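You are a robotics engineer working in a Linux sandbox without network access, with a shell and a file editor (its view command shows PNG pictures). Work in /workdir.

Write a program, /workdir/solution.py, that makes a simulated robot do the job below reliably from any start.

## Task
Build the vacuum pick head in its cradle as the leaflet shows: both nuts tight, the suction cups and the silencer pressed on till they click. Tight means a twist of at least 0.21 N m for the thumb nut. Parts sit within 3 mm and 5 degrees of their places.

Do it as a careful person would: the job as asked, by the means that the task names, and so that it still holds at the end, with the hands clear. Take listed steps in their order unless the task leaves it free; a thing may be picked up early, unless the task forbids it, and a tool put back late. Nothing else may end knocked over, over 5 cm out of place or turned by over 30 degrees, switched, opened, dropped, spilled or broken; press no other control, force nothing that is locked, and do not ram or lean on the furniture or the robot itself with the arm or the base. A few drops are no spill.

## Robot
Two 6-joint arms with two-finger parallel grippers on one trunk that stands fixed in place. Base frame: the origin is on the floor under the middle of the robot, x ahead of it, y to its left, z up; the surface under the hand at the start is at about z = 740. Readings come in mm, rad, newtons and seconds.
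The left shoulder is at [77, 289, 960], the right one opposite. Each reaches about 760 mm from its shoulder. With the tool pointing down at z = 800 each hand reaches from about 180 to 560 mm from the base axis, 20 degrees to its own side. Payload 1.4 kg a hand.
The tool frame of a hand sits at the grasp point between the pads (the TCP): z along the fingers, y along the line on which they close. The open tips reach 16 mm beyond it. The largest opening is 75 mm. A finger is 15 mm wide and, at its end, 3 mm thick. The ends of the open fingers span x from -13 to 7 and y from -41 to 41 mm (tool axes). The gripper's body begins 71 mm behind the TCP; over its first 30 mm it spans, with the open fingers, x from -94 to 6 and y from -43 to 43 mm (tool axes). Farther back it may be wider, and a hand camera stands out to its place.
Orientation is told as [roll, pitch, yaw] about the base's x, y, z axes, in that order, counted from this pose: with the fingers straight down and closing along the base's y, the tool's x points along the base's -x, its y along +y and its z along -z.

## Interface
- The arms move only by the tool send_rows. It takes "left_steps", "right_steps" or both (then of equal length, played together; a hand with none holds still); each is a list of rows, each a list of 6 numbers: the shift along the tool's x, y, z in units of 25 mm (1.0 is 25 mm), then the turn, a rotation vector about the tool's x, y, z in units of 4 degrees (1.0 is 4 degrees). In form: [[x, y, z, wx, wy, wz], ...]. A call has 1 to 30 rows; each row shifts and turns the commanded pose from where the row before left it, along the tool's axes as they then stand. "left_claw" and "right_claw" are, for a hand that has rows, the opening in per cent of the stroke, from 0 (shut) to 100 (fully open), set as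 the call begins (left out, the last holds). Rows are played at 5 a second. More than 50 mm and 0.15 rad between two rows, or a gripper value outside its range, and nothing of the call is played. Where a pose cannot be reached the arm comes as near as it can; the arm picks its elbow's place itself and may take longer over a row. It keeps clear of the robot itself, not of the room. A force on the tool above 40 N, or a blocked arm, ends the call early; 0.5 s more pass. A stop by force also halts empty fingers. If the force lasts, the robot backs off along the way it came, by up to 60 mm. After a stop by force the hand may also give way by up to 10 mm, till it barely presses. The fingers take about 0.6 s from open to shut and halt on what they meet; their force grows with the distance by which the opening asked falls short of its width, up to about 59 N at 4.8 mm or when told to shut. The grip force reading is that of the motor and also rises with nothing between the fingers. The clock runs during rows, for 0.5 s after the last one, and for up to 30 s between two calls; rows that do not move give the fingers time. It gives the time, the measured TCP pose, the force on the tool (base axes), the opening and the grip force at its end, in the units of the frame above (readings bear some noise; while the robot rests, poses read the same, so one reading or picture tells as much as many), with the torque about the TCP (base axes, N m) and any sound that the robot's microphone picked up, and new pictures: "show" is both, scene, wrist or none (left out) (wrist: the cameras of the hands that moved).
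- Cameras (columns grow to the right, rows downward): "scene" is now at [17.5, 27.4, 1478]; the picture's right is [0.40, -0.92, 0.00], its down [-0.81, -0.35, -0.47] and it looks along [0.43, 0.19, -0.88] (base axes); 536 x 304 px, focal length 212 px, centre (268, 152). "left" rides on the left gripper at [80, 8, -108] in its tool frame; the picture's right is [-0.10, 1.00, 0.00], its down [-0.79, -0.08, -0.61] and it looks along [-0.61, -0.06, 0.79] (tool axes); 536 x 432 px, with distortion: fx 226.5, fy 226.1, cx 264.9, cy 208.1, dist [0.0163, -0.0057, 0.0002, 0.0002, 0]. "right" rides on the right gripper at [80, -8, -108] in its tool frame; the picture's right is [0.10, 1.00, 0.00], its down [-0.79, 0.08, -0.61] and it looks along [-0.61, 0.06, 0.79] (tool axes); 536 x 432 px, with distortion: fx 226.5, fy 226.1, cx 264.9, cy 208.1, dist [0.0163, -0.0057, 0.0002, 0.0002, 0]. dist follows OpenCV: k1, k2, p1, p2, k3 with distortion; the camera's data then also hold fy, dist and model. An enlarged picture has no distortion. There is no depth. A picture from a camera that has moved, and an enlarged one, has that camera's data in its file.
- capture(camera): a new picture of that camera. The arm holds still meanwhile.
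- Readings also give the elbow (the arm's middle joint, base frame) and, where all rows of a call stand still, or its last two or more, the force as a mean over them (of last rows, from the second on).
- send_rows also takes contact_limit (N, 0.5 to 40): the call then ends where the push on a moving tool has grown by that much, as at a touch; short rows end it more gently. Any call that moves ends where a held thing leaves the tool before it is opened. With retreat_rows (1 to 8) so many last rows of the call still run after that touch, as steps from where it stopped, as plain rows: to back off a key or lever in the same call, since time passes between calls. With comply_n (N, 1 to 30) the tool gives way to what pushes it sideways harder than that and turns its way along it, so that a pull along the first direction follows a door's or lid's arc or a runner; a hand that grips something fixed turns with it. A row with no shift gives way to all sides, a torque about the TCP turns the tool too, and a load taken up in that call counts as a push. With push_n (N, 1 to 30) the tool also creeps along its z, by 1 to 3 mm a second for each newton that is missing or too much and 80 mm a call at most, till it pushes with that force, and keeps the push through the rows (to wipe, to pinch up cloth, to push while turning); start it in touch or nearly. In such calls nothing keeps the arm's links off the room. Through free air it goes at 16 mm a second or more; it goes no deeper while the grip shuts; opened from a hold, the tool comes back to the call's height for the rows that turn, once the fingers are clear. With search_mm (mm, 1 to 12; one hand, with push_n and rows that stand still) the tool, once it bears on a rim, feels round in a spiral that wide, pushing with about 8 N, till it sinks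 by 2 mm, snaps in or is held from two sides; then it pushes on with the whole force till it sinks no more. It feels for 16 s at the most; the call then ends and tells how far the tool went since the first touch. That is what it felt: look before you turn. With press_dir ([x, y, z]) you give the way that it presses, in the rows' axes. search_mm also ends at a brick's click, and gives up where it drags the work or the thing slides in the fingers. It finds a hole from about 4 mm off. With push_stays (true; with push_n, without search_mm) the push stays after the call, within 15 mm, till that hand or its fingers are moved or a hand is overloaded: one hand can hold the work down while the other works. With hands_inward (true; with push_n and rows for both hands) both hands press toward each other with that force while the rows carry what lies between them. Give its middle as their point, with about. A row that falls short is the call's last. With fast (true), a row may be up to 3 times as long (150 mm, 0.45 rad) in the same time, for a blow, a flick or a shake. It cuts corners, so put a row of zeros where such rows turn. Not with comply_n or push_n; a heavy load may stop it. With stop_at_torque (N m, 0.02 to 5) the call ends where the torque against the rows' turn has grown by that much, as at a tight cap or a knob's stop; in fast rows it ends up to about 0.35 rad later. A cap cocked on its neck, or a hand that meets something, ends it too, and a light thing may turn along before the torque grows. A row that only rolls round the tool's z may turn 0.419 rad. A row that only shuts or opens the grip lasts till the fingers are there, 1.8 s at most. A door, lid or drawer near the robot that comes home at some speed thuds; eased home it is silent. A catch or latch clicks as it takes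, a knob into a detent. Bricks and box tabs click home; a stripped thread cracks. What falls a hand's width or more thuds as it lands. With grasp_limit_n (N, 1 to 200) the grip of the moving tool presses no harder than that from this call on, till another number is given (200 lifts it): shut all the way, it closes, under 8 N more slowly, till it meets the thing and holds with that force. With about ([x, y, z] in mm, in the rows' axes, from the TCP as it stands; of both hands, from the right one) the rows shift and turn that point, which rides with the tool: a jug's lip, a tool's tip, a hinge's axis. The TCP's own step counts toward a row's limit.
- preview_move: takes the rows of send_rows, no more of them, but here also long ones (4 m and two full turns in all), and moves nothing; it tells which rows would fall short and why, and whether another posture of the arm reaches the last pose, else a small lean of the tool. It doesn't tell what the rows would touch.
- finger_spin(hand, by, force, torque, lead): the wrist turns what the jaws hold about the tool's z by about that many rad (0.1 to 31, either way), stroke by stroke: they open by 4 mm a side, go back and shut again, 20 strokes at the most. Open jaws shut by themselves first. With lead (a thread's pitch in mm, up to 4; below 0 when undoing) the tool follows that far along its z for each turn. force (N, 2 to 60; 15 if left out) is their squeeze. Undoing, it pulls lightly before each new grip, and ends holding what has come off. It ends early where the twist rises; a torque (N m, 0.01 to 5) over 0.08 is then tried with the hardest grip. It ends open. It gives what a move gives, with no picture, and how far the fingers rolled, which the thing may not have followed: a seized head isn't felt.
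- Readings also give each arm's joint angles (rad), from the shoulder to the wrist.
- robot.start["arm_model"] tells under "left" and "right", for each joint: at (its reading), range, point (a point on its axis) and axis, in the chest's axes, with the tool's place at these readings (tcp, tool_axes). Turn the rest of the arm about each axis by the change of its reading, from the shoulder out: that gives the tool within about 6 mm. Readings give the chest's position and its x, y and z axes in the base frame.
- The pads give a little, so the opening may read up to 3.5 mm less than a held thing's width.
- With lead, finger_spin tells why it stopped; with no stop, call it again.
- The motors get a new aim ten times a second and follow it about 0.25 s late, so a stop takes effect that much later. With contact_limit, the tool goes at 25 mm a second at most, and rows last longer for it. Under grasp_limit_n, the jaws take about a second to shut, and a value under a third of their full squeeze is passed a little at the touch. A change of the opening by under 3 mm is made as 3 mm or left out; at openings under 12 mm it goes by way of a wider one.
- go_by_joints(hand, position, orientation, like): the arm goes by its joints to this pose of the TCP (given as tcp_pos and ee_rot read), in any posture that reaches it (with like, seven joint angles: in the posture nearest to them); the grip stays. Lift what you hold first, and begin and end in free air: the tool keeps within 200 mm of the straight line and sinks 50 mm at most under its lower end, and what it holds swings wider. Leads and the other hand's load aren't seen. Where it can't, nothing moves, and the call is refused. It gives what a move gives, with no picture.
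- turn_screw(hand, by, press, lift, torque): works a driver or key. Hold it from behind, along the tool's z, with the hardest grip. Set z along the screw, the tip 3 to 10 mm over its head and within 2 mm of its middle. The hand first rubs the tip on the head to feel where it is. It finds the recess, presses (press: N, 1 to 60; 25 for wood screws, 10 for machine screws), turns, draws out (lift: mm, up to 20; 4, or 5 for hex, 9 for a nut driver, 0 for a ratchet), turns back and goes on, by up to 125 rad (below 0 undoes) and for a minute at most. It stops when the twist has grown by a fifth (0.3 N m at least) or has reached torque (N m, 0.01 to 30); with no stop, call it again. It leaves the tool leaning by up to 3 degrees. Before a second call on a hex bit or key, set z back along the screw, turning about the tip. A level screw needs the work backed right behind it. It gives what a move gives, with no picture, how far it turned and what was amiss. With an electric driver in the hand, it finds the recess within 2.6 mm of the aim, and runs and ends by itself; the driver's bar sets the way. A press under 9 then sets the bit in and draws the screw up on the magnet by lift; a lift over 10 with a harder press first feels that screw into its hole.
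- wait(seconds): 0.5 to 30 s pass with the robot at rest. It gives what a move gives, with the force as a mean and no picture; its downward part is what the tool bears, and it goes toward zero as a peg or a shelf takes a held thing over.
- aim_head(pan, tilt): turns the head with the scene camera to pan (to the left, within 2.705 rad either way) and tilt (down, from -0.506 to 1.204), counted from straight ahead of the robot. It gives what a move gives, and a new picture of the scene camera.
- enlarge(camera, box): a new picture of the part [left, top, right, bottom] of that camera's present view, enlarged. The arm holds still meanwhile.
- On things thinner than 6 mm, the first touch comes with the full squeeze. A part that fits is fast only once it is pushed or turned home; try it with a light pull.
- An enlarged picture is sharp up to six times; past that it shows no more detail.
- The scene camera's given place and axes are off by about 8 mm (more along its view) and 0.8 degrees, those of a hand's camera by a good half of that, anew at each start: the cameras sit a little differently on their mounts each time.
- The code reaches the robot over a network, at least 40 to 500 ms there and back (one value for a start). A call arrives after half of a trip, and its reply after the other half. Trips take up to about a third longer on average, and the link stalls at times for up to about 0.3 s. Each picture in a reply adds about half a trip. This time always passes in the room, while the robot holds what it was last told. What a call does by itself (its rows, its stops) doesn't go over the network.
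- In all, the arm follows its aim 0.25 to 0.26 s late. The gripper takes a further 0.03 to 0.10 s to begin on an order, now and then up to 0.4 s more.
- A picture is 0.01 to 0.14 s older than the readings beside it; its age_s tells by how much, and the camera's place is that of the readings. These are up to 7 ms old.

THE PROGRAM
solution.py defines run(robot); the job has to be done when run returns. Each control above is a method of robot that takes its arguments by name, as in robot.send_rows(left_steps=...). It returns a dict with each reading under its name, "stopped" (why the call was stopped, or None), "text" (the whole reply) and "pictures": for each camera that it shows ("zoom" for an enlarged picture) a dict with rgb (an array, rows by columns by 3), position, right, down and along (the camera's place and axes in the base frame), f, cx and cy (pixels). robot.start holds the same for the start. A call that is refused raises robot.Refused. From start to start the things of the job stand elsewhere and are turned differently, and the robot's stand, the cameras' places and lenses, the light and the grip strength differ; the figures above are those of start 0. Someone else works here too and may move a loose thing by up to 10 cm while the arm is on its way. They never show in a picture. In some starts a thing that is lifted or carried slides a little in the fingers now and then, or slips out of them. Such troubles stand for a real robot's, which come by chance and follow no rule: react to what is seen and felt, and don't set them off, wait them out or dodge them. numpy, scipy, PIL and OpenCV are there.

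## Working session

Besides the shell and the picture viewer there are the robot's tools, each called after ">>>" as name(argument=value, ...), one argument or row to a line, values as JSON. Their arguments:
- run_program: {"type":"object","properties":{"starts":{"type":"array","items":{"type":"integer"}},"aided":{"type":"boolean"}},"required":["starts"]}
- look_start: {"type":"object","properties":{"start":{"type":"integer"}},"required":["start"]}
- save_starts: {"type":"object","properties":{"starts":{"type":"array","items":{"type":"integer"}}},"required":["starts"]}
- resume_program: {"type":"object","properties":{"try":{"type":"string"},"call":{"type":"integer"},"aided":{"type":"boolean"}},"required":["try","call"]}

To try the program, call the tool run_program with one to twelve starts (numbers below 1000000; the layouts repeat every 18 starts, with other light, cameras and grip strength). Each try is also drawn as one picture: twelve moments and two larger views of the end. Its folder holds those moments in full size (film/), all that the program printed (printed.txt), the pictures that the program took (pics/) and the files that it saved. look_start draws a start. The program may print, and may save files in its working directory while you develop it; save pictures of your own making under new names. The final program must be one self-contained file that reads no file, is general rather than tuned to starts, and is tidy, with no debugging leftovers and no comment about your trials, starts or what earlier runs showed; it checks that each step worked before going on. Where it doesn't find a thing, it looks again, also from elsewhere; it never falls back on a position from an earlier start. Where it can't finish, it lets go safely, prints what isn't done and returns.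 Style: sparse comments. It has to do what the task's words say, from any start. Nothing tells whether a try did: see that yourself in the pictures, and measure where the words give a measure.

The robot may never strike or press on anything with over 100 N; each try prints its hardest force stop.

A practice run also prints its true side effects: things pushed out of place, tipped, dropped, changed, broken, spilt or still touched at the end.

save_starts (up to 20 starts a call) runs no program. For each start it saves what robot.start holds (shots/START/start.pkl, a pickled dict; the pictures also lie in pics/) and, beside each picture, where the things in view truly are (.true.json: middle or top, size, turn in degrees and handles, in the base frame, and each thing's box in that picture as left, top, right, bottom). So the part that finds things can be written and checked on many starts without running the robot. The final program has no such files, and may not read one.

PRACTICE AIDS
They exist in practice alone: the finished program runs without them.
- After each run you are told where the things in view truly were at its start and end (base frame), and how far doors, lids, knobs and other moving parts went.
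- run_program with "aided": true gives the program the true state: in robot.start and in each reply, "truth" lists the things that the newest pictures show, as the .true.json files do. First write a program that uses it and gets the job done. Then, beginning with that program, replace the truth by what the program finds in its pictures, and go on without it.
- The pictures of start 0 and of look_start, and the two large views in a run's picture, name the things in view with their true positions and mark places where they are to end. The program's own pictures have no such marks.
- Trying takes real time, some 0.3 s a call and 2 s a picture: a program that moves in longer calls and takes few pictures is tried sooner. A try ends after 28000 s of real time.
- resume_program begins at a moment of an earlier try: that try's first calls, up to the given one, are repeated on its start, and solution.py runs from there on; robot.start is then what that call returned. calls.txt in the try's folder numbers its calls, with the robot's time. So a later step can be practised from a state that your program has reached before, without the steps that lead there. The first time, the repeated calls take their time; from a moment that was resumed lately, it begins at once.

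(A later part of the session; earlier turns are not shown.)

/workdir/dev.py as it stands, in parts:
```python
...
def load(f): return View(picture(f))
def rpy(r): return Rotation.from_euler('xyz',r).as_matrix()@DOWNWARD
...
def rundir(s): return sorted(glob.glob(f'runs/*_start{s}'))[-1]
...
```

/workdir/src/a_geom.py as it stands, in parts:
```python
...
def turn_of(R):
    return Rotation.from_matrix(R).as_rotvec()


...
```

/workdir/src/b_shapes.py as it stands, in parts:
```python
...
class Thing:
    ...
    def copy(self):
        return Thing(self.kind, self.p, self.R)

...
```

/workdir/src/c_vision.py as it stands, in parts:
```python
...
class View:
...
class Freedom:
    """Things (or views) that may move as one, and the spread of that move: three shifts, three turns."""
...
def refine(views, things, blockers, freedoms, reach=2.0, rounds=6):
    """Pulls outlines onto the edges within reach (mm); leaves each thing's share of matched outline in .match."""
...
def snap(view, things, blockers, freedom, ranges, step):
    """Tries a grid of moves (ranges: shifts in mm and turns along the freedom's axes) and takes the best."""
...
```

View /workdir/tmp/a.png

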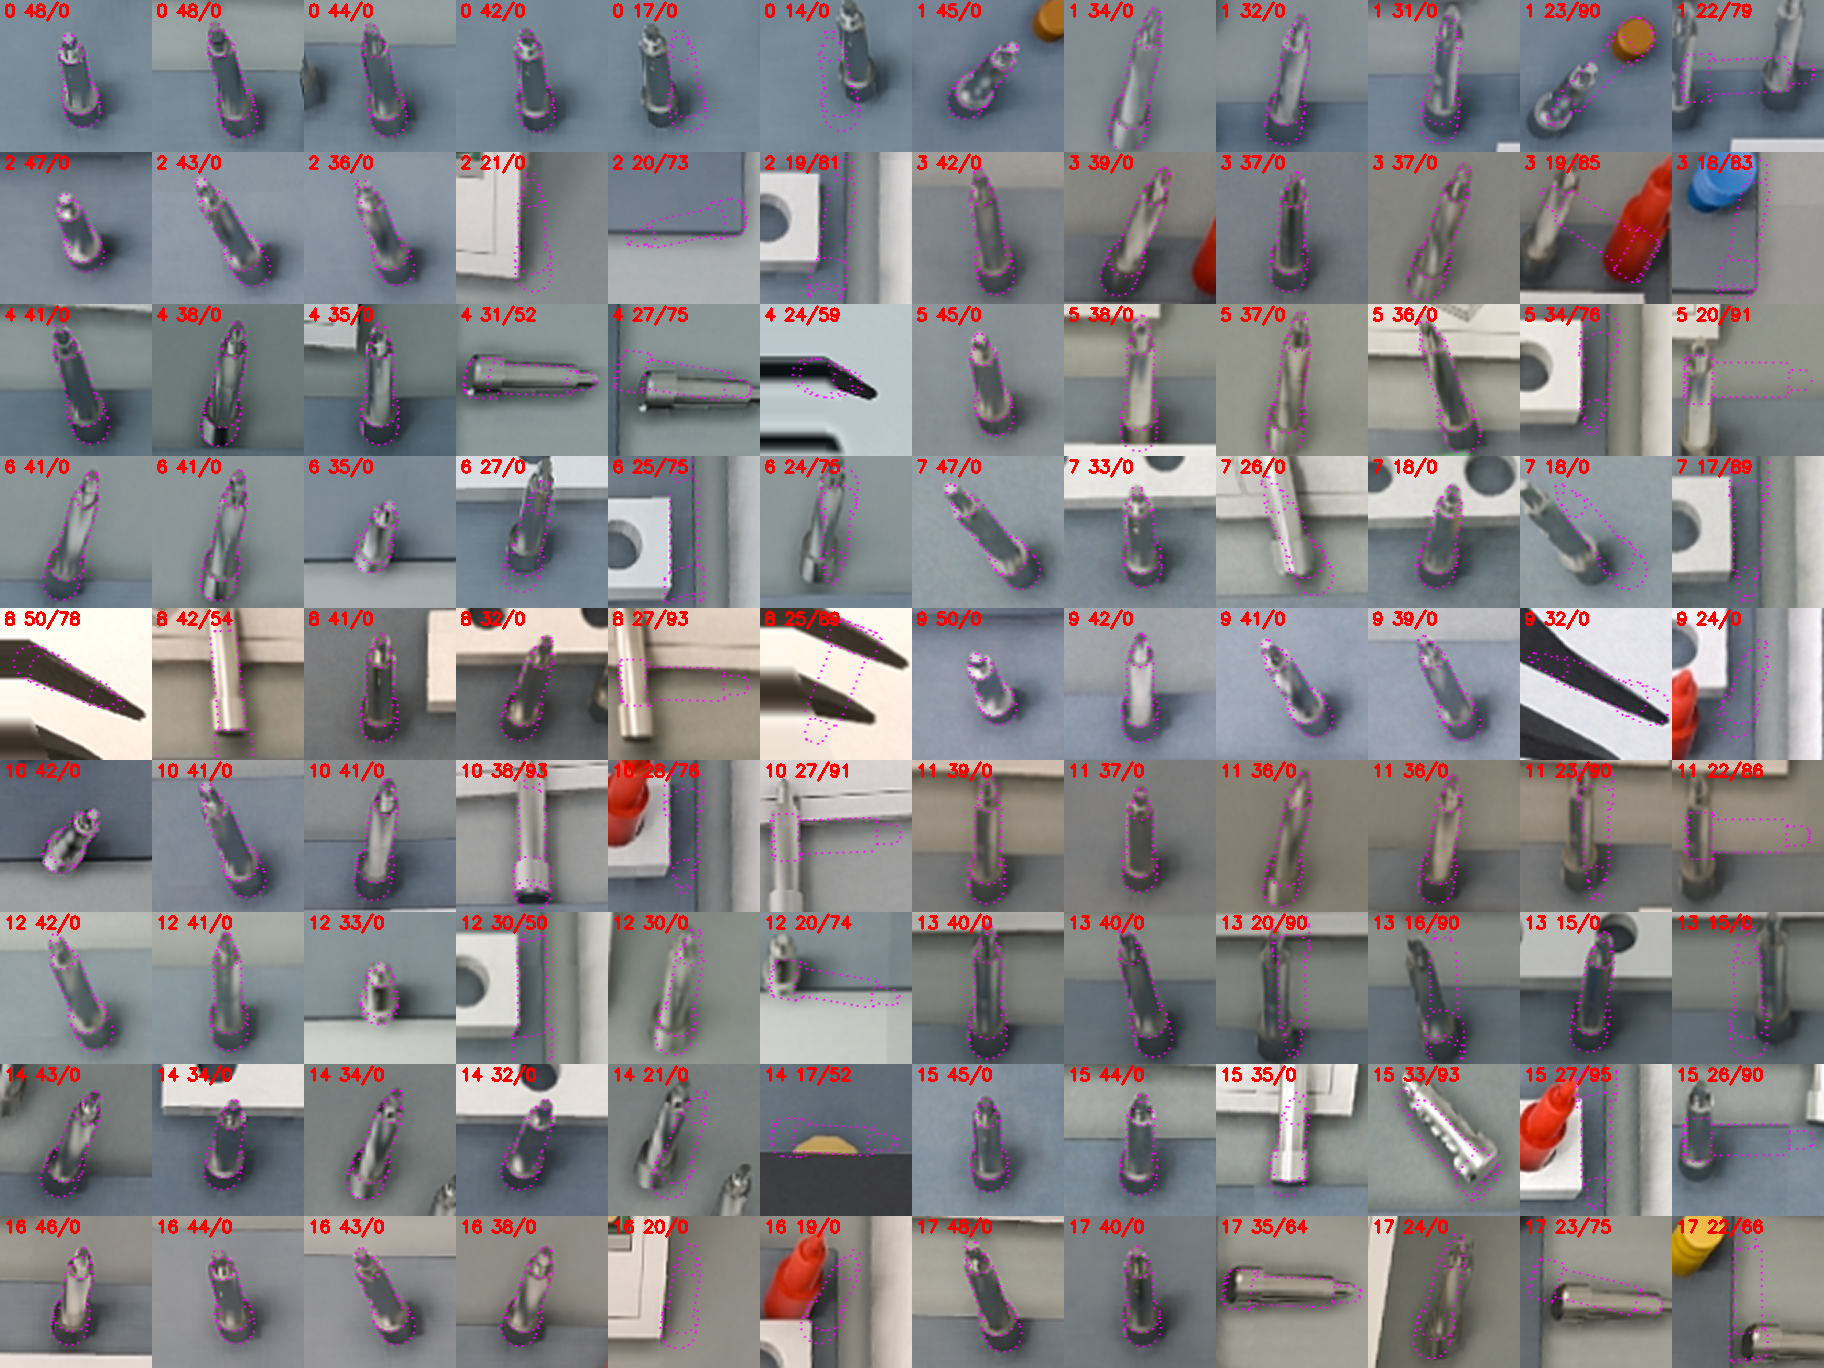

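```bash
cd /workdir && cat > t16.py <<'E'
from dev import *
def hand(p,R,gap): return [Thing('finger',p+R[:,1]*s*gap/2,R*[1,s,1]) for s in (1,-1)]+[Thing('palm',p,R)]
ims=[]
for s in map(int,sys.argv[1:]):
    LOG=pickle.load(open(rundir(s)+'/log.pkl','rb'));w,v,B=pickle.load(open(f'tmp/map{s}.pkl','rb'));B=[t for t in B if t.kind!='stem']
    for t in B:t.shape=SHAPES[t.kind]
    for side in('left','right'):
        e=[e for e in LOG if e.get('tag')=='f' and e['side']==side][0];v=View(e['zoom']['pictures']['zoom']);p,R=e['pose'];f=hand(p,R,75)[:2];p0=v.p.copy()
        F=Freedom([v],p,[6,6,6,.009,.009,.009],v.R);snap(v,f,[],F,[14,14,14,0,0,0],1.2);m=refine([v],f,[],[F],1.5,4);cp=R.T@(v.p-p);cR=R.T@v.R
        for r in [LOG[0]['start']]+[e['r'] for e in LOG if 'r' in e]:
            if side not in r.get('pictures',{}):continue
            t0=time.time();v=View(r['pictures'][side]);p=np.array(r[side+'_tcp_pos']);R=rpy(r[side+'_ee_rot']);v.p=p+R@cp;v.R=R@cR;H=hand(p,R,r[side+'_finger_gap'])
            T=[t for t in B[1:] if t.kind not in('basket',)];F=Freedom([v]+H,p,[12,12,6,.08,.08,.08])
            sc=snap(v,T,H+B[:1],F,[0,0,0,.16,.16,.16],4.0);m=refine([v],T,H+B[:1],[F],14,8);h=H[-1]
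            print(s,side[0],np.array(r[side+'_joint angles'])[[0,1,3,4,5,6]].round(1),f'{sc:.2f} {m:.2f}',(h.p-p).round(1),'W',np.degrees(turn_of(h.R@R.T)).round(1),'T',np.degrees(turn_of(R.T@h.R)).round(1))
E
export OMP_NUM_THREADS=1 OPENBLAS_NUM_THREADS=1; time python3 t16.py 19 21 22 24 28 33
```

```text
19 l [0.8 0.3 1.5 1.3 1.6 0.8] 0.52 0.84 [ 0.4 -6.3  2.1] W [ 0.3 -0.8  1.8] T [-0.3 -0.8 -1.8]
19 l [-1.   0.   1.7  1.4  1.6  0. ] 0.63 0.87 [ 1.2 -1.   1.7] W [ 0.2 -0.1  1.6] T [-0.  -0.2 -1.6]
19 l [-0.1  0.5  1.3  1.3  1.6 -0.1] 0.63 0.83 [ 0.3 -5.3  2. ] W [ 0.4 -0.7  1.9] T [-0.4 -0.7 -1.9]
19 l [ 0.4  0.6  1.3  1.3  1.6 -0.1] 0.54 0.86 [ 1.1 -5.5  1.8] W [ 0.2 -0.6  1.9] T [-0.4 -0.4 -1.9]
19 r [0.1 0.  1.7 1.4 1.6 0.1] 0.47 0.78 [-0.2 -7.2  1.1] W [ 1.3  0.9 -1.7] T [-1.3  0.9  1.7]
19 r [-0.6  0.1  1.7  1.4  1.6 -0. ] 0.52 0.72 [ 2.5 -5.6  0.8] W [ 2.3 -0.8 -1.5] T [-2.4  0.6  1.5]
19 r [ 0.4  0.4  1.5  1.2  1.6 -0. ] 0.45 0.49 [-1.3 -2.4  3.2] W [-1.1  1.3 -2.2] T [0.6 1.6 2.3]
19 r [0.2 0.6 1.4 1.2 1.6 0.2] 0.47 0.70 [ 0.4 -6.4  1.2] W [ 0.9  0.9 -1.5] T [-0.9  0.9  1.5]
21 l [0.8 0.3 1.5 1.3 1.6 0.8] 0.50 0.85 [14.   0.3 -0.4] W [-0.7  0.6  1.6] T [ 0.7  0.6 -1.6]
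21 l [-1.   0.1  1.7  1.4  1.6 -0. ] 0.54 0.87 [26.   8.3  0.6] W [-1.9 -2.4  1.5] T [ 3.1  0.3 -1.5]
21 l [-0.1  0.5  1.4  1.2  1.6 -0.1] 0.54 0.84 [22.   0.6  2.9] W [-2.  -0.3  1.7] T [ 2.  -0.3 -1.7]
21 l [ 0.4  0.5  1.3  1.3  1.6 -0.1] 0.44 0.87 [17.8 -0.   0.8] W [-1.4  0.4  1.8] T [ 1.4 -0.3 -1.8]
21 r [0.3 0.2 1.6 1.3 1.6 0.3] 0.45 0.78 [13.1 -0.5  1.1] W [-1.  -1.7 -0.1] T [ 1.  -1.7  0.1]
21 r [-0.6  0.1  1.7  1.4  1.6 -0. ] 0.44 0.71 [ 7.7 -6.   1. ] W [-0.8 -0.8  0.2] T [ 0.2 -1.1 -0.2]
21 r [ 0.4  0.4  1.5  1.2  1.6 -0. ] 0.44 0.83 [13.2 -1.4  1.6] W [-0.9 -1.5 -0.4] T [ 1.4 -1.   0.4]
21 r [0.2 0.6 1.4 1.2 1.6 0.2] 0.40 0.73 [13.4 -0.4  2.2] W [-0.9 -1.2  0.1] T [ 0.9 -1.2 -0.1]
22 l [0.3 0.2 1.7 1.3 1.6 0.3] 0.52 0.76 [  2.4 -14.4   2.1] W [ 0.8 -0.4 -1.2] T [-0.8 -0.4  1.2]
22 l [-1.   0.   1.8  1.3  1.6  0. ] 0.59 0.77 [  5.  -11.6   1.6] W [-0.3  0.2 -1.7] T [0.  0.3 1.7]
22 l [-0.3  0.5  1.4  1.3  1.6 -0.3] 0.54 0.79 [  3.9 -14.2   2.3] W [-0.   0.  -1.2] T [0.  0.  1.2]
22 l [ 0.3  0.5  1.4  1.2  1.6 -0.2] 0.45 0.79 [  3.3 -15.4   2.3] W [ 0.4 -0.6 -1.4] T [-0.6 -0.3  1.4]
22 r [0.6 0.3 1.5 1.3 1.6 0.6] 0.45 0.77 [-3.5 -7.8  0.5] W [ 1.2 -4.2 -1.8] T [-1.2 -4.2  1.8]
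22 r [-0.5  0.   1.7  1.4  1.5 -0. ] 0.30 0.47 [-10.6  10.6   9.3] W [-4.8 -3.5 -3.5] T [ 2.4 -5.6  3.3]
22 r [0.6 0.5 1.4 1.2 1.6 0.2] 0.46 0.44 [-5.3 -2.6  0.1] W [-0.2 -4.4 -1.9] T [ 1.9 -4.   1.9]
22 r [0.4 0.6 1.4 1.2 1.6 0.4] 0.44 0.54 [-0.9 -2.6  3.5] W [ 1.1 -3.3 -1.3] T [-1.1 -3.3  1.3]
22 r [0.2 0.4 1.8 1.  1.6 0. ] 0.34 0.38 [-2.5 -2.9 -7.7] W [ 0.9 -3.  -2.5] T [-0.2 -3.1  2.5]
24 l [0.8 0.3 1.4 1.5 1.6 0.8] 0.40 0.85 [11.5 22.2  0.6] W [3.7 2.9 1.4] T [-3.7  2.9 -1.4]
24 l [-1.   0.   1.7  1.4  1.6  0. ] 0.59 0.85 [ 5.8 -2.8  0.8] W [-4.3  2.7  1.2] T [ 0.1  5.1 -1.1]
24 l [-0.1  0.5  1.4  1.3  1.6 -0.1] 0.54 0.83 [ 2.6 12.6  2.4] W [0.1 4.7 1.5] T [-0.1  4.7 -1.5]
24 l [ 0.4  0.5  1.3  1.3  1.6 -0.1] 0.42 0.87 [ 6.7 19.8  2.1] W [2.5 4.  1.5] T [-0.4  4.7 -1.5]
24 r [0.3 0.2 1.6 1.3 1.6 0.3] 0.45 0.84 [10.1  3.3  3. ] W [0.4 5.4 0.2] T [-0.4  5.4 -0.1]
24 r [-0.6  0.1  1.7  1.4  1.6 -0. ] 0.36 0.68 [14.8 21.7 -1.8] W [4.9 3.  0.5] T [-2.4  5.2 -0.5]
24 r [ 0.3  0.4  1.5  1.2  1.6 -0. ] 0.53 0.85 [10.4  1.7  3.7] W [0.  5.4 0. ] T [-2.  5. -0.]
24 r [0.2 0.6 1.4 1.2 1.6 0.2] 0.44 0.82 [10.   7.2  3.5] W [0.9 5.8 0.5] T [-1.   5.8 -0.5]
28 l [0.7 0.2 1.5 1.4 1.6 0.7] 0.52 0.83 [ 4.  -6.6  2. ] W [ 0.4  1.2 -0.8] T [-0.4  1.2  0.8]
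28 l [-1.   0.   1.7  1.4  1.6 -0. ] 0.57 0.82 [  1.4 -11.6   1.4] W [-2.  -0.2 -1.1] T [1.3 1.6 1.1]
28 l [-0.3  0.5  1.4  1.3  1.6 -0.3] 0.60 0.84 [ 0.1 -8.1  1.7] W [-1.3  0.9 -0.8] T [1.3 0.9 0.8]
28 l [ 0.3  0.4  1.5  1.2  1.6 -0.2] 0.55 0.82 [ 3.2 -6.2  1.1] W [-0.5  1.2 -0.8] T [1.  0.8 0.8]
28 r [0.2 0.1 1.7 1.3 1.6 0.2] 0.42 0.69 [  6.3 -14.    3. ] W [-1.1  3.7 -0.9] T [1.1 3.7 1. ]
28 r [-0.5  0.   1.7  1.4  1.5 -0. ] 0.45 0.72 [8.4 1.1 3.6] W [ 2.   3.2 -0.2] T [-0.2  3.8  0.3]
28 r [0.6 0.5 1.4 1.2 1.6 0.2] 0.36 0.43 [ 3.8 -6.2 -0.8] W [-7.2  1.8 -0.9] T [6.  4.4 0.9]
28 r [0.4 0.6 1.3 1.2 1.6 0.4] 0.37 0.37 [-1.   5.5  5.9] W [-3.9  2.9 -1.7] T [3.8 2.9 1.7]
28 r [0.3 0.7 1.4 1.1 1.6 0. ] 0.36 0.36 [-4.4  2.4  3. ] W [-2.   0.2 -0.1] T [1.8 0.7 0.1]
33 l [0.8 0.4 1.4 1.3 1.6 0.8] 0.53 0.80 [ 4.5 -3.6 -1.6] W [ 2.  -3.3 -0.4] T [-2.  -3.3  0.4]
33 l [-1.   0.   1.8  1.4  1.6  0. ] 0.61 0.84 [-7.5  2.5 -1.9] W [ 1.   1.4 -0.6] T [-1.7 -0.1  0.6]
33 l [-0.1  0.1  2.   1.1  1.6 -0.1] 0.64 0.82 [-1.   2.2  1.7] W [ 2.6 -0.7 -0.5] T [-2.6 -0.7  0.5]
33 l [ 0.5  0.3  1.7  1.1  1.6 -0. ] 0.55 0.77 [ 4.  -1.5  1.6] W [ 2.5 -2.5 -0.4] T [-3.3 -1.   0.4]
33 r [-0.  -0.1  2.   1.3  1.6 -0. ] 0.52 0.71 [ 3.6 -2.1  4.2] W [-1.5 -0.6 -2.4] T [ 1.5 -0.7  2.4]
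33 r [-0.6  0.1  1.7  1.4  1.6 -0. ] 0.44 0.61 [ 5.7 -4.5  5.7] W [-1.   0.5 -2.3] T [ 1.1 -0.1  2.3]
33 r [ 0.5 -0.   2.1  1.1  1.6  0.1] 0.50 0.69 [ 2.3 -2.4  2. ] W [-1.6 -1.7 -2.7] T [ 2.1 -1.   2.7]
33 r [0.3 0.1 2.  1.  1.6 0.2] 0.53 0.67 [3.5 0.1 3.3] W [-1.9 -0.9 -2.4] T [ 1.9 -0.9  2.4]
33 r [0.2 1.1 0.5 1.5 1.6 0. ] 0.64 0.85 [-10.8   4.6  13.1] W [-0.7 -5.1 -2.6] T [ 1.6 -4.9  2.6]
real	0m17.304s
user	0m17.206s
sys	0m0.710s
```

```bash
cd /workdir && for r in 004_start17 006_start12; do echo == $r; sed -n '/^def run/,$p' runs/$r/solution.py | cut -c1-220; head -c 3800 runs/$r/printed.txt; done
```

```text
== 004_start17
def run(robot):
    s=robot.start
    st={'p':np.array(s['left_tcp_pos']),'R':rpy(s['left_ee_rot'])}
    def go(p,R,n=None,show='none',hold=0,**k):
        p=np.array(p,float)
        d=p-st['p']; w=Rot.from_matrix(st['R'].T@R).as_rotvec()
        if n is None: n=int(max(1,np.ceil(np.linalg.norm(d)/25),np.ceil(np.linalg.norm(w)/0.12)))
        rows=[];Rc=st['R']
        for i in range(n):
            rows.append([float(x) for x in list(Rc.T@d/n/25)+list(np.degrees(w/n)/4)]); Rc=Rc@Rot.from_rotvec(w/n).as_matrix()
        rows+=[[0]*6]*hold
        t0=time.time()
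        r=robot.send_rows(left_steps=rows,show=show,**k)
        st['p']=p;st['R']=R
        e=np.array(r['left_tcp_pos'])-p; er=np.degrees(Rot.from_matrix(rpy(r['left_ee_rot'])@R.T).as_rotvec())
        print('t',r['t'],'cmd',p,'err',e.round(1),er.round(2),'F',r['left_force'],r['stopped'],'real %.2f'%(time.time()-t0))
        LOG.append({'cmd':(p,R),'r':r})
        return r
    r=go(st['p'],st['R']); print(r['text'])
    r=go(st['p'],st['R'])
    r=go(st['p'],st['R'])
    r=go([350,300,900],rpy([0,0,0]),show='wrist'); print(r['text'])
    for i in range(3): go(st['p'],st['R'])
    for ax in range(3):
        for sg in (1,-1):
            for i in range(8):
                d=np.zeros(3);d[ax]=sg
                go(st['p']+d,st['R'])
    for p,y in [([350,300,900],-0.8),([350,300,900],-1.57),([350,300,900],0.8),([350,300,900],1.57),([450,300,900],0),([400,150,900],0),([400,150,900],-1.0),([400,50,900],-1.57),([300,150,900],-1.0),([400,450,900],0)]:
        r=go(p,rpy([0,0,y]),show='wrist',hold=2)
    print(r['text'])
    print(robot.preview_move(left_steps=[[-10,0,0,0,0,0]])['text'])
    pickle.dump(LOG,open('log.pkl','wb'))
t 0.8 cmd [285.  428.7 999. ] err [0. 0. 0.] [0. 0. 0.] F [-0.2, 0.1, 0.9] None real 0.65
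t: 0.8
left_tcp_pos: [285.0, 428.7, 999.0]
left_ee_rot: [0.014, 0.003, 0.007]
left_force: [-0.2, 0.1, 0.9]
left_mean force: [0.23, -0.23, 0.17]
left_moment: [0.0, -0.03, 0.02]
left_finger_gap: 75.0
left_grip_force: 0.1
left_joint angles: [-0.438, 0.098, 0.0, 1.648, 1.393, 1.587, -0.433]
left_elbow: [102.0, 320.0, 1223.2]
right_tcp_pos: [348.7, -189.1, 968.2]
right_ee_rot: [-0.007, -0.007, 0.002]
right_force: [0.4, -0.2, 0.2]
right_mean force: [0.36, -0.43, -0.26]
right_moment: [-0.01, -0.04, -0.01]
right_finger_gap: 75.0
right_grip_force: 0.0
right_joint angles: [0.326, 0.297, 0.0, 1.529, 1.311, 1.58, 0.323]
right_elbow: [152.0, -269.0, 1212.0]
left joints allow a turn about the tool's z of: [1.571, -2.618]
chest position: [0.1, -0.1, 959.8]
chest axes: [[1.0, 0.0, 0.0], [0.0, 1.0, 0.0], [0.0, 0.0, 1.0]]
head pan, tilt: [0.182, 1.121]
t 1.6 cmd [285.  428.7 999. ] err [0. 0. 0.] [0. 0. 0.] F [1.0, 0.1, 0.9] None real 0.71
t 2.4 cmd [285.  428.7 999. ] err [0. 0. 0.] [0. 0. 0.] F [1.1, -0.5, 0.6] None real 0.63
t 4.5 cmd [350. 300. 900.] err [1.7 1.3 3.1] [ 0.4  -0.4  -0.11] F [0.4, 0.2, 1.8] None real 2.33
t: 4.5
left_tcp_pos: [351.7, 301.3, 903.1]
left_ee_rot: [0.007, -0.007, -0.002]
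left_force: [0.4, 0.2, 1.8]
left_moment: [0.0, 0.03, -0.08]
left_finger_gap: 75.0
left_grip_force: 0.1
left_joint angles: [0.0, 0.276, 0.0, 1.819, 1.042, 1.578, -0.002]
left_elbow: [151.8, 299.9, 1214.1]
right_tcp_pos: [348.7, -189.1, 968.2]
right_ee_rot: [-0.007, -0.007, 0.004]
right_force: [0.4, -0.9, 0.1]
right_moment: [-0.02, 0.03, 0.0]
right_finger_gap: 75.0
right_grip_force: 0.1
right_joint angles: [0.326, 0.297, 0.0, 1.529, 1.311, 1.58, 0.323]
right_elbow: [152.0, -269.0, 1212.0]
left joints allow a turn about the tool's z of: [2.094, -2.094]
chest position: [0.1, -0.1, 959.8]
chest axes: [[1.0, 0.0, 0.0], [0.0, 1.0, 0.0], [0.0, 0.0, 1.0]]
head pan, tilt: [0.182, 1.121]
t 5.4 cmd [350. 300. 900.] err [1.6 1.2 3.1] [ 0.29 -0.4  -0.11] F [0.8, 0.8, 1.5] None real 0.57
t 6.2 cmd [350. 300. 900.] err [1.6 1.2 3. ] [ 0.29 -0.4  -0.11] F [-0.5, 0.6, 2.3] None real 0.84
t 7.0 cmd [350. 300. 900.] err [1.5 1.2 3. ] [ 0.29 -0.4  -0.11] F [0.0, -0.2, 1.1] None real 0.57
t 7.8 cmd [351. 300. 900.] err [0.5 1.2 2.9] [ 0.29 -0.4  -0.11] F [0.3, -0.1, 0.6] None real 0.58
t 8.7 cmd [352. 300. 900.] err [-0.9  1.   1.4] [ 0.29 -0.   -0.11] F [-1.7, -0.5, 1.0] None real 0.58
t 9.5 cmd [353. 300. 900.] err [-1.9  1.   1.4] [ 0.29 -0.   -0.11] F [-2.1, 0.5, 0.5] None real 0.57
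t 10.3 cmd [354. 300. 900.] err [-3.   1.   0.1] [ 0.29  0.29 -0.12] F [-4.1, 1.4, -0.6] None real 0.64
t 11.3 cmd [355. 300. 900.] err [-2.6  1.8  0.5] [0.23 0.06 0.11] F [-0.8, -0.4, -0.6] None real 0.71
t 12.2 cmd [356. 300. 900.] err [-3.5  1.   0. ] [ 0.23  0.17 -0.  ] F [-4.3, 0.1, -0.9] None real 0.99
t 13.0 cmd [357. 300. 900.] err [-4.4  1.   0. ] [ 0.23  0.17 -0.  ] F [-3.6, -0.5, 0.0] None real 0.56
t 13.8 cmd [358. 300. 900.] err [-3.1  1.1  0.6] [0.23 0.   0.  ] F [-3.7, 0.1, -0.3] None real 0.60
t 14.6 cmd [357. 300. 900.] err [-2.1  1.1  0.6] [0.23 0.   0.  ] F [-3.5, 0.4, 0.1] None real 0.64
t 15.4 cmd [356. 300. 900.] err [-1.   0.8  0.6] [ 0.17 -0.   -0.11] F [-2.4, 0.5, 0.5] None real 0.75
t 16.3 cmd [355. 300. 900.] err [0.  1.1 0.6] [0.17 0.   0.  ] F [-0.6, 0.3, 0.0] None real 0.77
t 17.1 cmd [354. 300. 900.] err [0.9 1.1 0.5] [0.17 0.   0.  ] F [0.8, 0.0, 0.3] None real 0.76
t 17.9 cmd [353. 300. 900.] err [1.5 1.  0.3] [ 0.17  0.11 -0.  ] F [2.0, -0.2, 1.3] None real 1.37
t 18.7 cmd [352. 300. 900.] err [2.4 1.2 0.2] [ 0.17  0.11 -0.  ] F [2.1, 0.7, 0.9] None real 0.95
t 19.6 cmd [351. 300. 900.] err [ 0.6  1.  -1.5] [ 0.23  0.52 -0.  ] F [4.6, -0.4, 0.7] None real 0.97
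t 20.4 == 006_start12
def run(robot):
    t0=time.time()
    friction(robot)
    print('real',t0,time.time());print(' '*3000)
none 0  | [0.6 2.  7.2] [ 3. 16.  3. -5. -4.  3.] [0.6 1.4 1.3] | [ 2.6 -0.9 -6.6] [  4. -22.   9.   4.   2.   4.] [ 2.3 -1.  -0.6]
none 1  | [0.1 1.3 6.5] [ 1. 17. -2. -2. -4.  1.] [-0.9  1.1 -0.6] | [ 0.9 -2.1 -5. ] [  5. -12.  -1.   4.   2.   5.] [ 0.  -0.3 -0.7]
none 2  | [0.9 2.5 2.8] [  4.  13. -11.   9.  -4.   4.] [-7.7  1.9 -2.5] | [ 0.  -1.7  1.4] [ 4.  1.  3. -4.  2.  4.] [ 3.2 -0.7  0.6]
none 3  | [1.6 2.9 3.6] [ 5.  5.  7. -2. -4.  5.] [2.4 0.  1.7] | [ 0.1 -1.7 -0.3] [ 4. -7.  9. -8.  1.  4.] [3.9 1.2 1.8]
none 4  | [-0.2 -2.1 -8. ] [ -6. -24.   7.  -3.  -4.  -9.] [ 2.  -0.3 -0.3] | [-0.3  2.4  2.6] [ -5.  15. -15.  11.   1.  -7.] [-11.3  -2.2  -4. ]
d8 0  | [-0.5  0.3 -3.4] [ 1. -8. -0. -0.  1. -1.] [ 2.8 -0.5  0.2] | [-2.1  0.1 -2.1] [-1. -2. -6. -3. -1. -1.] [-3.7 -0.4 -1.7]
d8 1  | [-0.2 -0.3 -0.1] [ 0. -3.  4. -4.  2.  0.] [-6.4  1.  -2.2] | [-2.1  0.6 -0.9] [ -3.   5. -13.   3.  -1.   0.] [-3.4 -1.  -0.6]
d8 2  | [-1.3 -0.1 -3.8] [  0.  -4. -10.   4.   2.  -3.] [ 0.  -0.4 -1.7] | [-1.3  0.7 -1.5] [-3. -2. -4. -2. -2. -1.] [4.4 0.8 0.1]
d8 3  | [-1.5 -1.  -3.4] [-1. -4. -8.  3.  4.  1.] [-8.9  1.5 -2.9] | [-1.1  0.3 -2. ] [ -2.   4. -16.   9.  -2.   0.] [ 2.5  0.8 -0.3]
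d8 4  | [-0.8  0.5 -2.5] [ 1. -3. -5.  2.  1.  1.] [-0.6  0.4 -1.2] | [-0.3  0.6 -3.4] [-1. -5. -6.  6.  1.  3.] [10.6  1.4  1.9]
d8b 0  | [-0.3  0.5 -3.5] [ 2. -9. -1.  0.  2. -0.] [ 2.6  0.4 -0.4] | [-1.  -0.2 -1.3] [-1. -0. -5.  0. -1.  1.] [ 1.1 -0.3 -0.3]
d8b 1  | [-1.   0.1 -2.2] [ 1. -3. -5.  1.  3.  1.] [ 0.7 -0.2 -0.1] | [-2.2 -0.4 -3.1] [ -0.   2. -17.   5.  -1.  -0.] [-4.6 -0.4 -2.1]
d8b 2  | [-0.7  0.2 -1.5] [-0. -8.  6. -7. -1. -0.] [4.7 0.  0.5] | [-1.3 -0.4 -0.1] [  1.   6. -10.   3.   0.  -2.] [-11.6  -2.2  -3.6]
d8b 3  | [-1.7  1.1 -2.2] [ 3. -2. -8. -1.  1.  1.] [-1.   1.2 -1. ] | [-1.5 -0.3 -1.8] [-1. -2. -4. -3. -3.  4.] [ 1.9 -0.1  0.8]
d8b 4  | [-0.3  0.7 -0.6] [ 2.  1. -4.  2.  2.  2.] [-3.4  0.3 -1.1] | [-0.6  0.6 -2.4] [ -1.   0. -11.   6.   1.  -1.] [9.7 1.2 3.2]
d4 0  | [-3.7 -0.7  3. ] [-2. 11. -9. -9.  1. -4.] [-7.4  1.3 -1.3] | [-0.8 -7.6 -4.8] [ 16.  31. -76.  47.   2.  19.] [-6.2 -1.9 -1.3]
d4 1  | [-1.6  1.3 -2.4] [  3.   2. -14.   5.   1.   3.] [-1.8  0.2 -0.1] | [ 0.3 -4.8 -0.8] [ 11.  40. -73.  51.   4.  14.] [ 4.3 -0.2  0.7]
d4 2  | [-2.6  0.4 -4. ] [  0. -10.  -2.  -7.   0.   0.] [-5.6  0.4 -2. ] | [-2.  -5.5 -6.3] [ 13.  14. -51.  31.   5.  17.] [-2.5 -1.  -1.1]
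d4 3  | [-0.8  0.9 -3.5] [ 2. -7. -4.  1.  3.  5.] [ 4.1 -0.2  1.3] | [-1.  -6.3 -8.1] [ 14.  15. -59.  42.   2.  16.] [7.8 1.5 2.3]
d4 4  | [-0.7  0.5 -0.2] [ 1.  3. -7.  2.  2.  4.] [-8.4  1.3 -3. ] | [-2.2 -6.3 -6. ] [ 14.  10. -42.  28.   5.  19.] [ 0.2  0.2 -1.5]
s5 0  | [-0.3  0.4 -1.3] [ 0. -3. -1. -0. -1.  1.] [-1.7  0.1 -1.4] | [ 0.  -6.  -4.3] [ 12.  20. -50.  41.  -1.  14.] [3.8 1.6 2.3]
s5 1  | [ 1.7 -0.2  0.7] [ 1.  1.  3.  4.  1. -1.] [ 7.3 -1.5  2.8] | [-0.7 -6.2 -3.3] [ 13.  21. -49.  36.  -1.  15.] [4.  0.2 2.1]
s5 2  | [-0.8  1.1 -2.8] [  2.   2. -15.   9.   1.   2.] [ 5.7 -1.4  1.4] | [-1.8 -5.7 -6. ] [ 11.  19. -57.  38.  -2.   9.] [2.  0.7 0.7]
s5 3  | [-0.6  0.5 -3.7] [ 1. -8. -2.  0.  1.  1.] [-2.   0.1 -1.9] | [-2.1 -5.2 -6. ] [ 12.  21. -61.  40.   4.  14.] [-3.6 -1.6 -1.8]
s5 4  | [-1.1  0.8 -1.8] [ 3. -2. -5.  0.  4.  2.] [-1.4  0.6 -2. ] | [-0.1 -6.1 -2.4] [ 13.  26. -54.  38.   1.  11.] [-10.   -1.3  -2.8]
c4 0  | [-0.8  0.  -3. ] [ 1. -7. -2.  0.  3.  4.] [ 6.7 -0.6  1. ] | [-3.  -6.7 -5.2] [ 14.  21. -59.  33.   3.  16.] [-3.1 -0.9 -1.9]
c4 1  | [-1.5  0.8 -2. ] [  3.   3. -13.   6.   4.   4.] [-1.6  0.3 -1.8] | [-3.1 -5.7 -7.4] [ 12.  19. -64.  38.   3.  17.] [-5.6 -1.2 -2.8]
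c4 2  | [-1.3  0.1 -1.8] [ -0.   2. -11.   4.   1.   3.] [-4.5 -0.1 -1.9] | [-2.3 -6.7 -6.4] [ 15.  18. -57.  37.   4.  19.] [-6.2 -0.1 -2.7]
c4 3
```

```bash
cd /workdir && tail -n 4 runs/004_start17/printed.txt; grep -h -i "stop\|command" runs/*/printed.txt | cut -c1-420 | sort | uniq | head -5
```

```text
chest position: [0.1, -0.1, 959.8]
chest axes: [[1.0, 0.0, 0.0], [0.0, 1.0, 0.0], [0.0, 0.0, 1.0]]
head pan, tilt: [0.182, 1.121]
left hand would fall short: row 1 (row 1: joint 4 at its end (1 is at the shoulder); short by 161.0 mm and 0.0 rad; no clear posture reaches the last pose from here)
stopped in row 10 (right hand): the arm was blocked (hand on something outside); the commanded pose is now the measured one
stopped in row 11 (right hand): the arm was blocked (forearm on something outside); the commanded pose is now the measured one
stopped in row 12 (right hand): the arm was blocked (forearm on something outside); the commanded pose is now the measured one
{'position': array([  23. ,   12.2, 1475.7]), 'right': array([ 0.1731, -0.9849,  0.    ]), 'down': array([-0.8711, -0.1531, -0.4667]), 'along': array([ 0.4597,  0.0808, -0.8844]), 'f': 1443.4, 'cx': 411.4, 'cy': 573.6, 'age_s': 0.036, 'rgb': (304, 536, 3)} ['stopped', 'text', '5.73 times; it has an f, cx and cy of its own', 'truth', 'pictures']
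{'position': array([  23. ,   12.2, 1475.7]), 'right': array([ 0.1731, -0.9849,  0.    ]), 'down': array([-0.8711, -0.1531, -0.4667]), 'along': array([ 0.4597,  0.0808, -0.8844]), 'f': 1443.4, 'cx': 411.4, 'cy': 785.8, 'age_s': 0.033, 'rgb': (304, 536, 3)} ['stopped', 'text', '5.73 times; it has an f, cx and cy of its own', 'truth', 'pictures']
```

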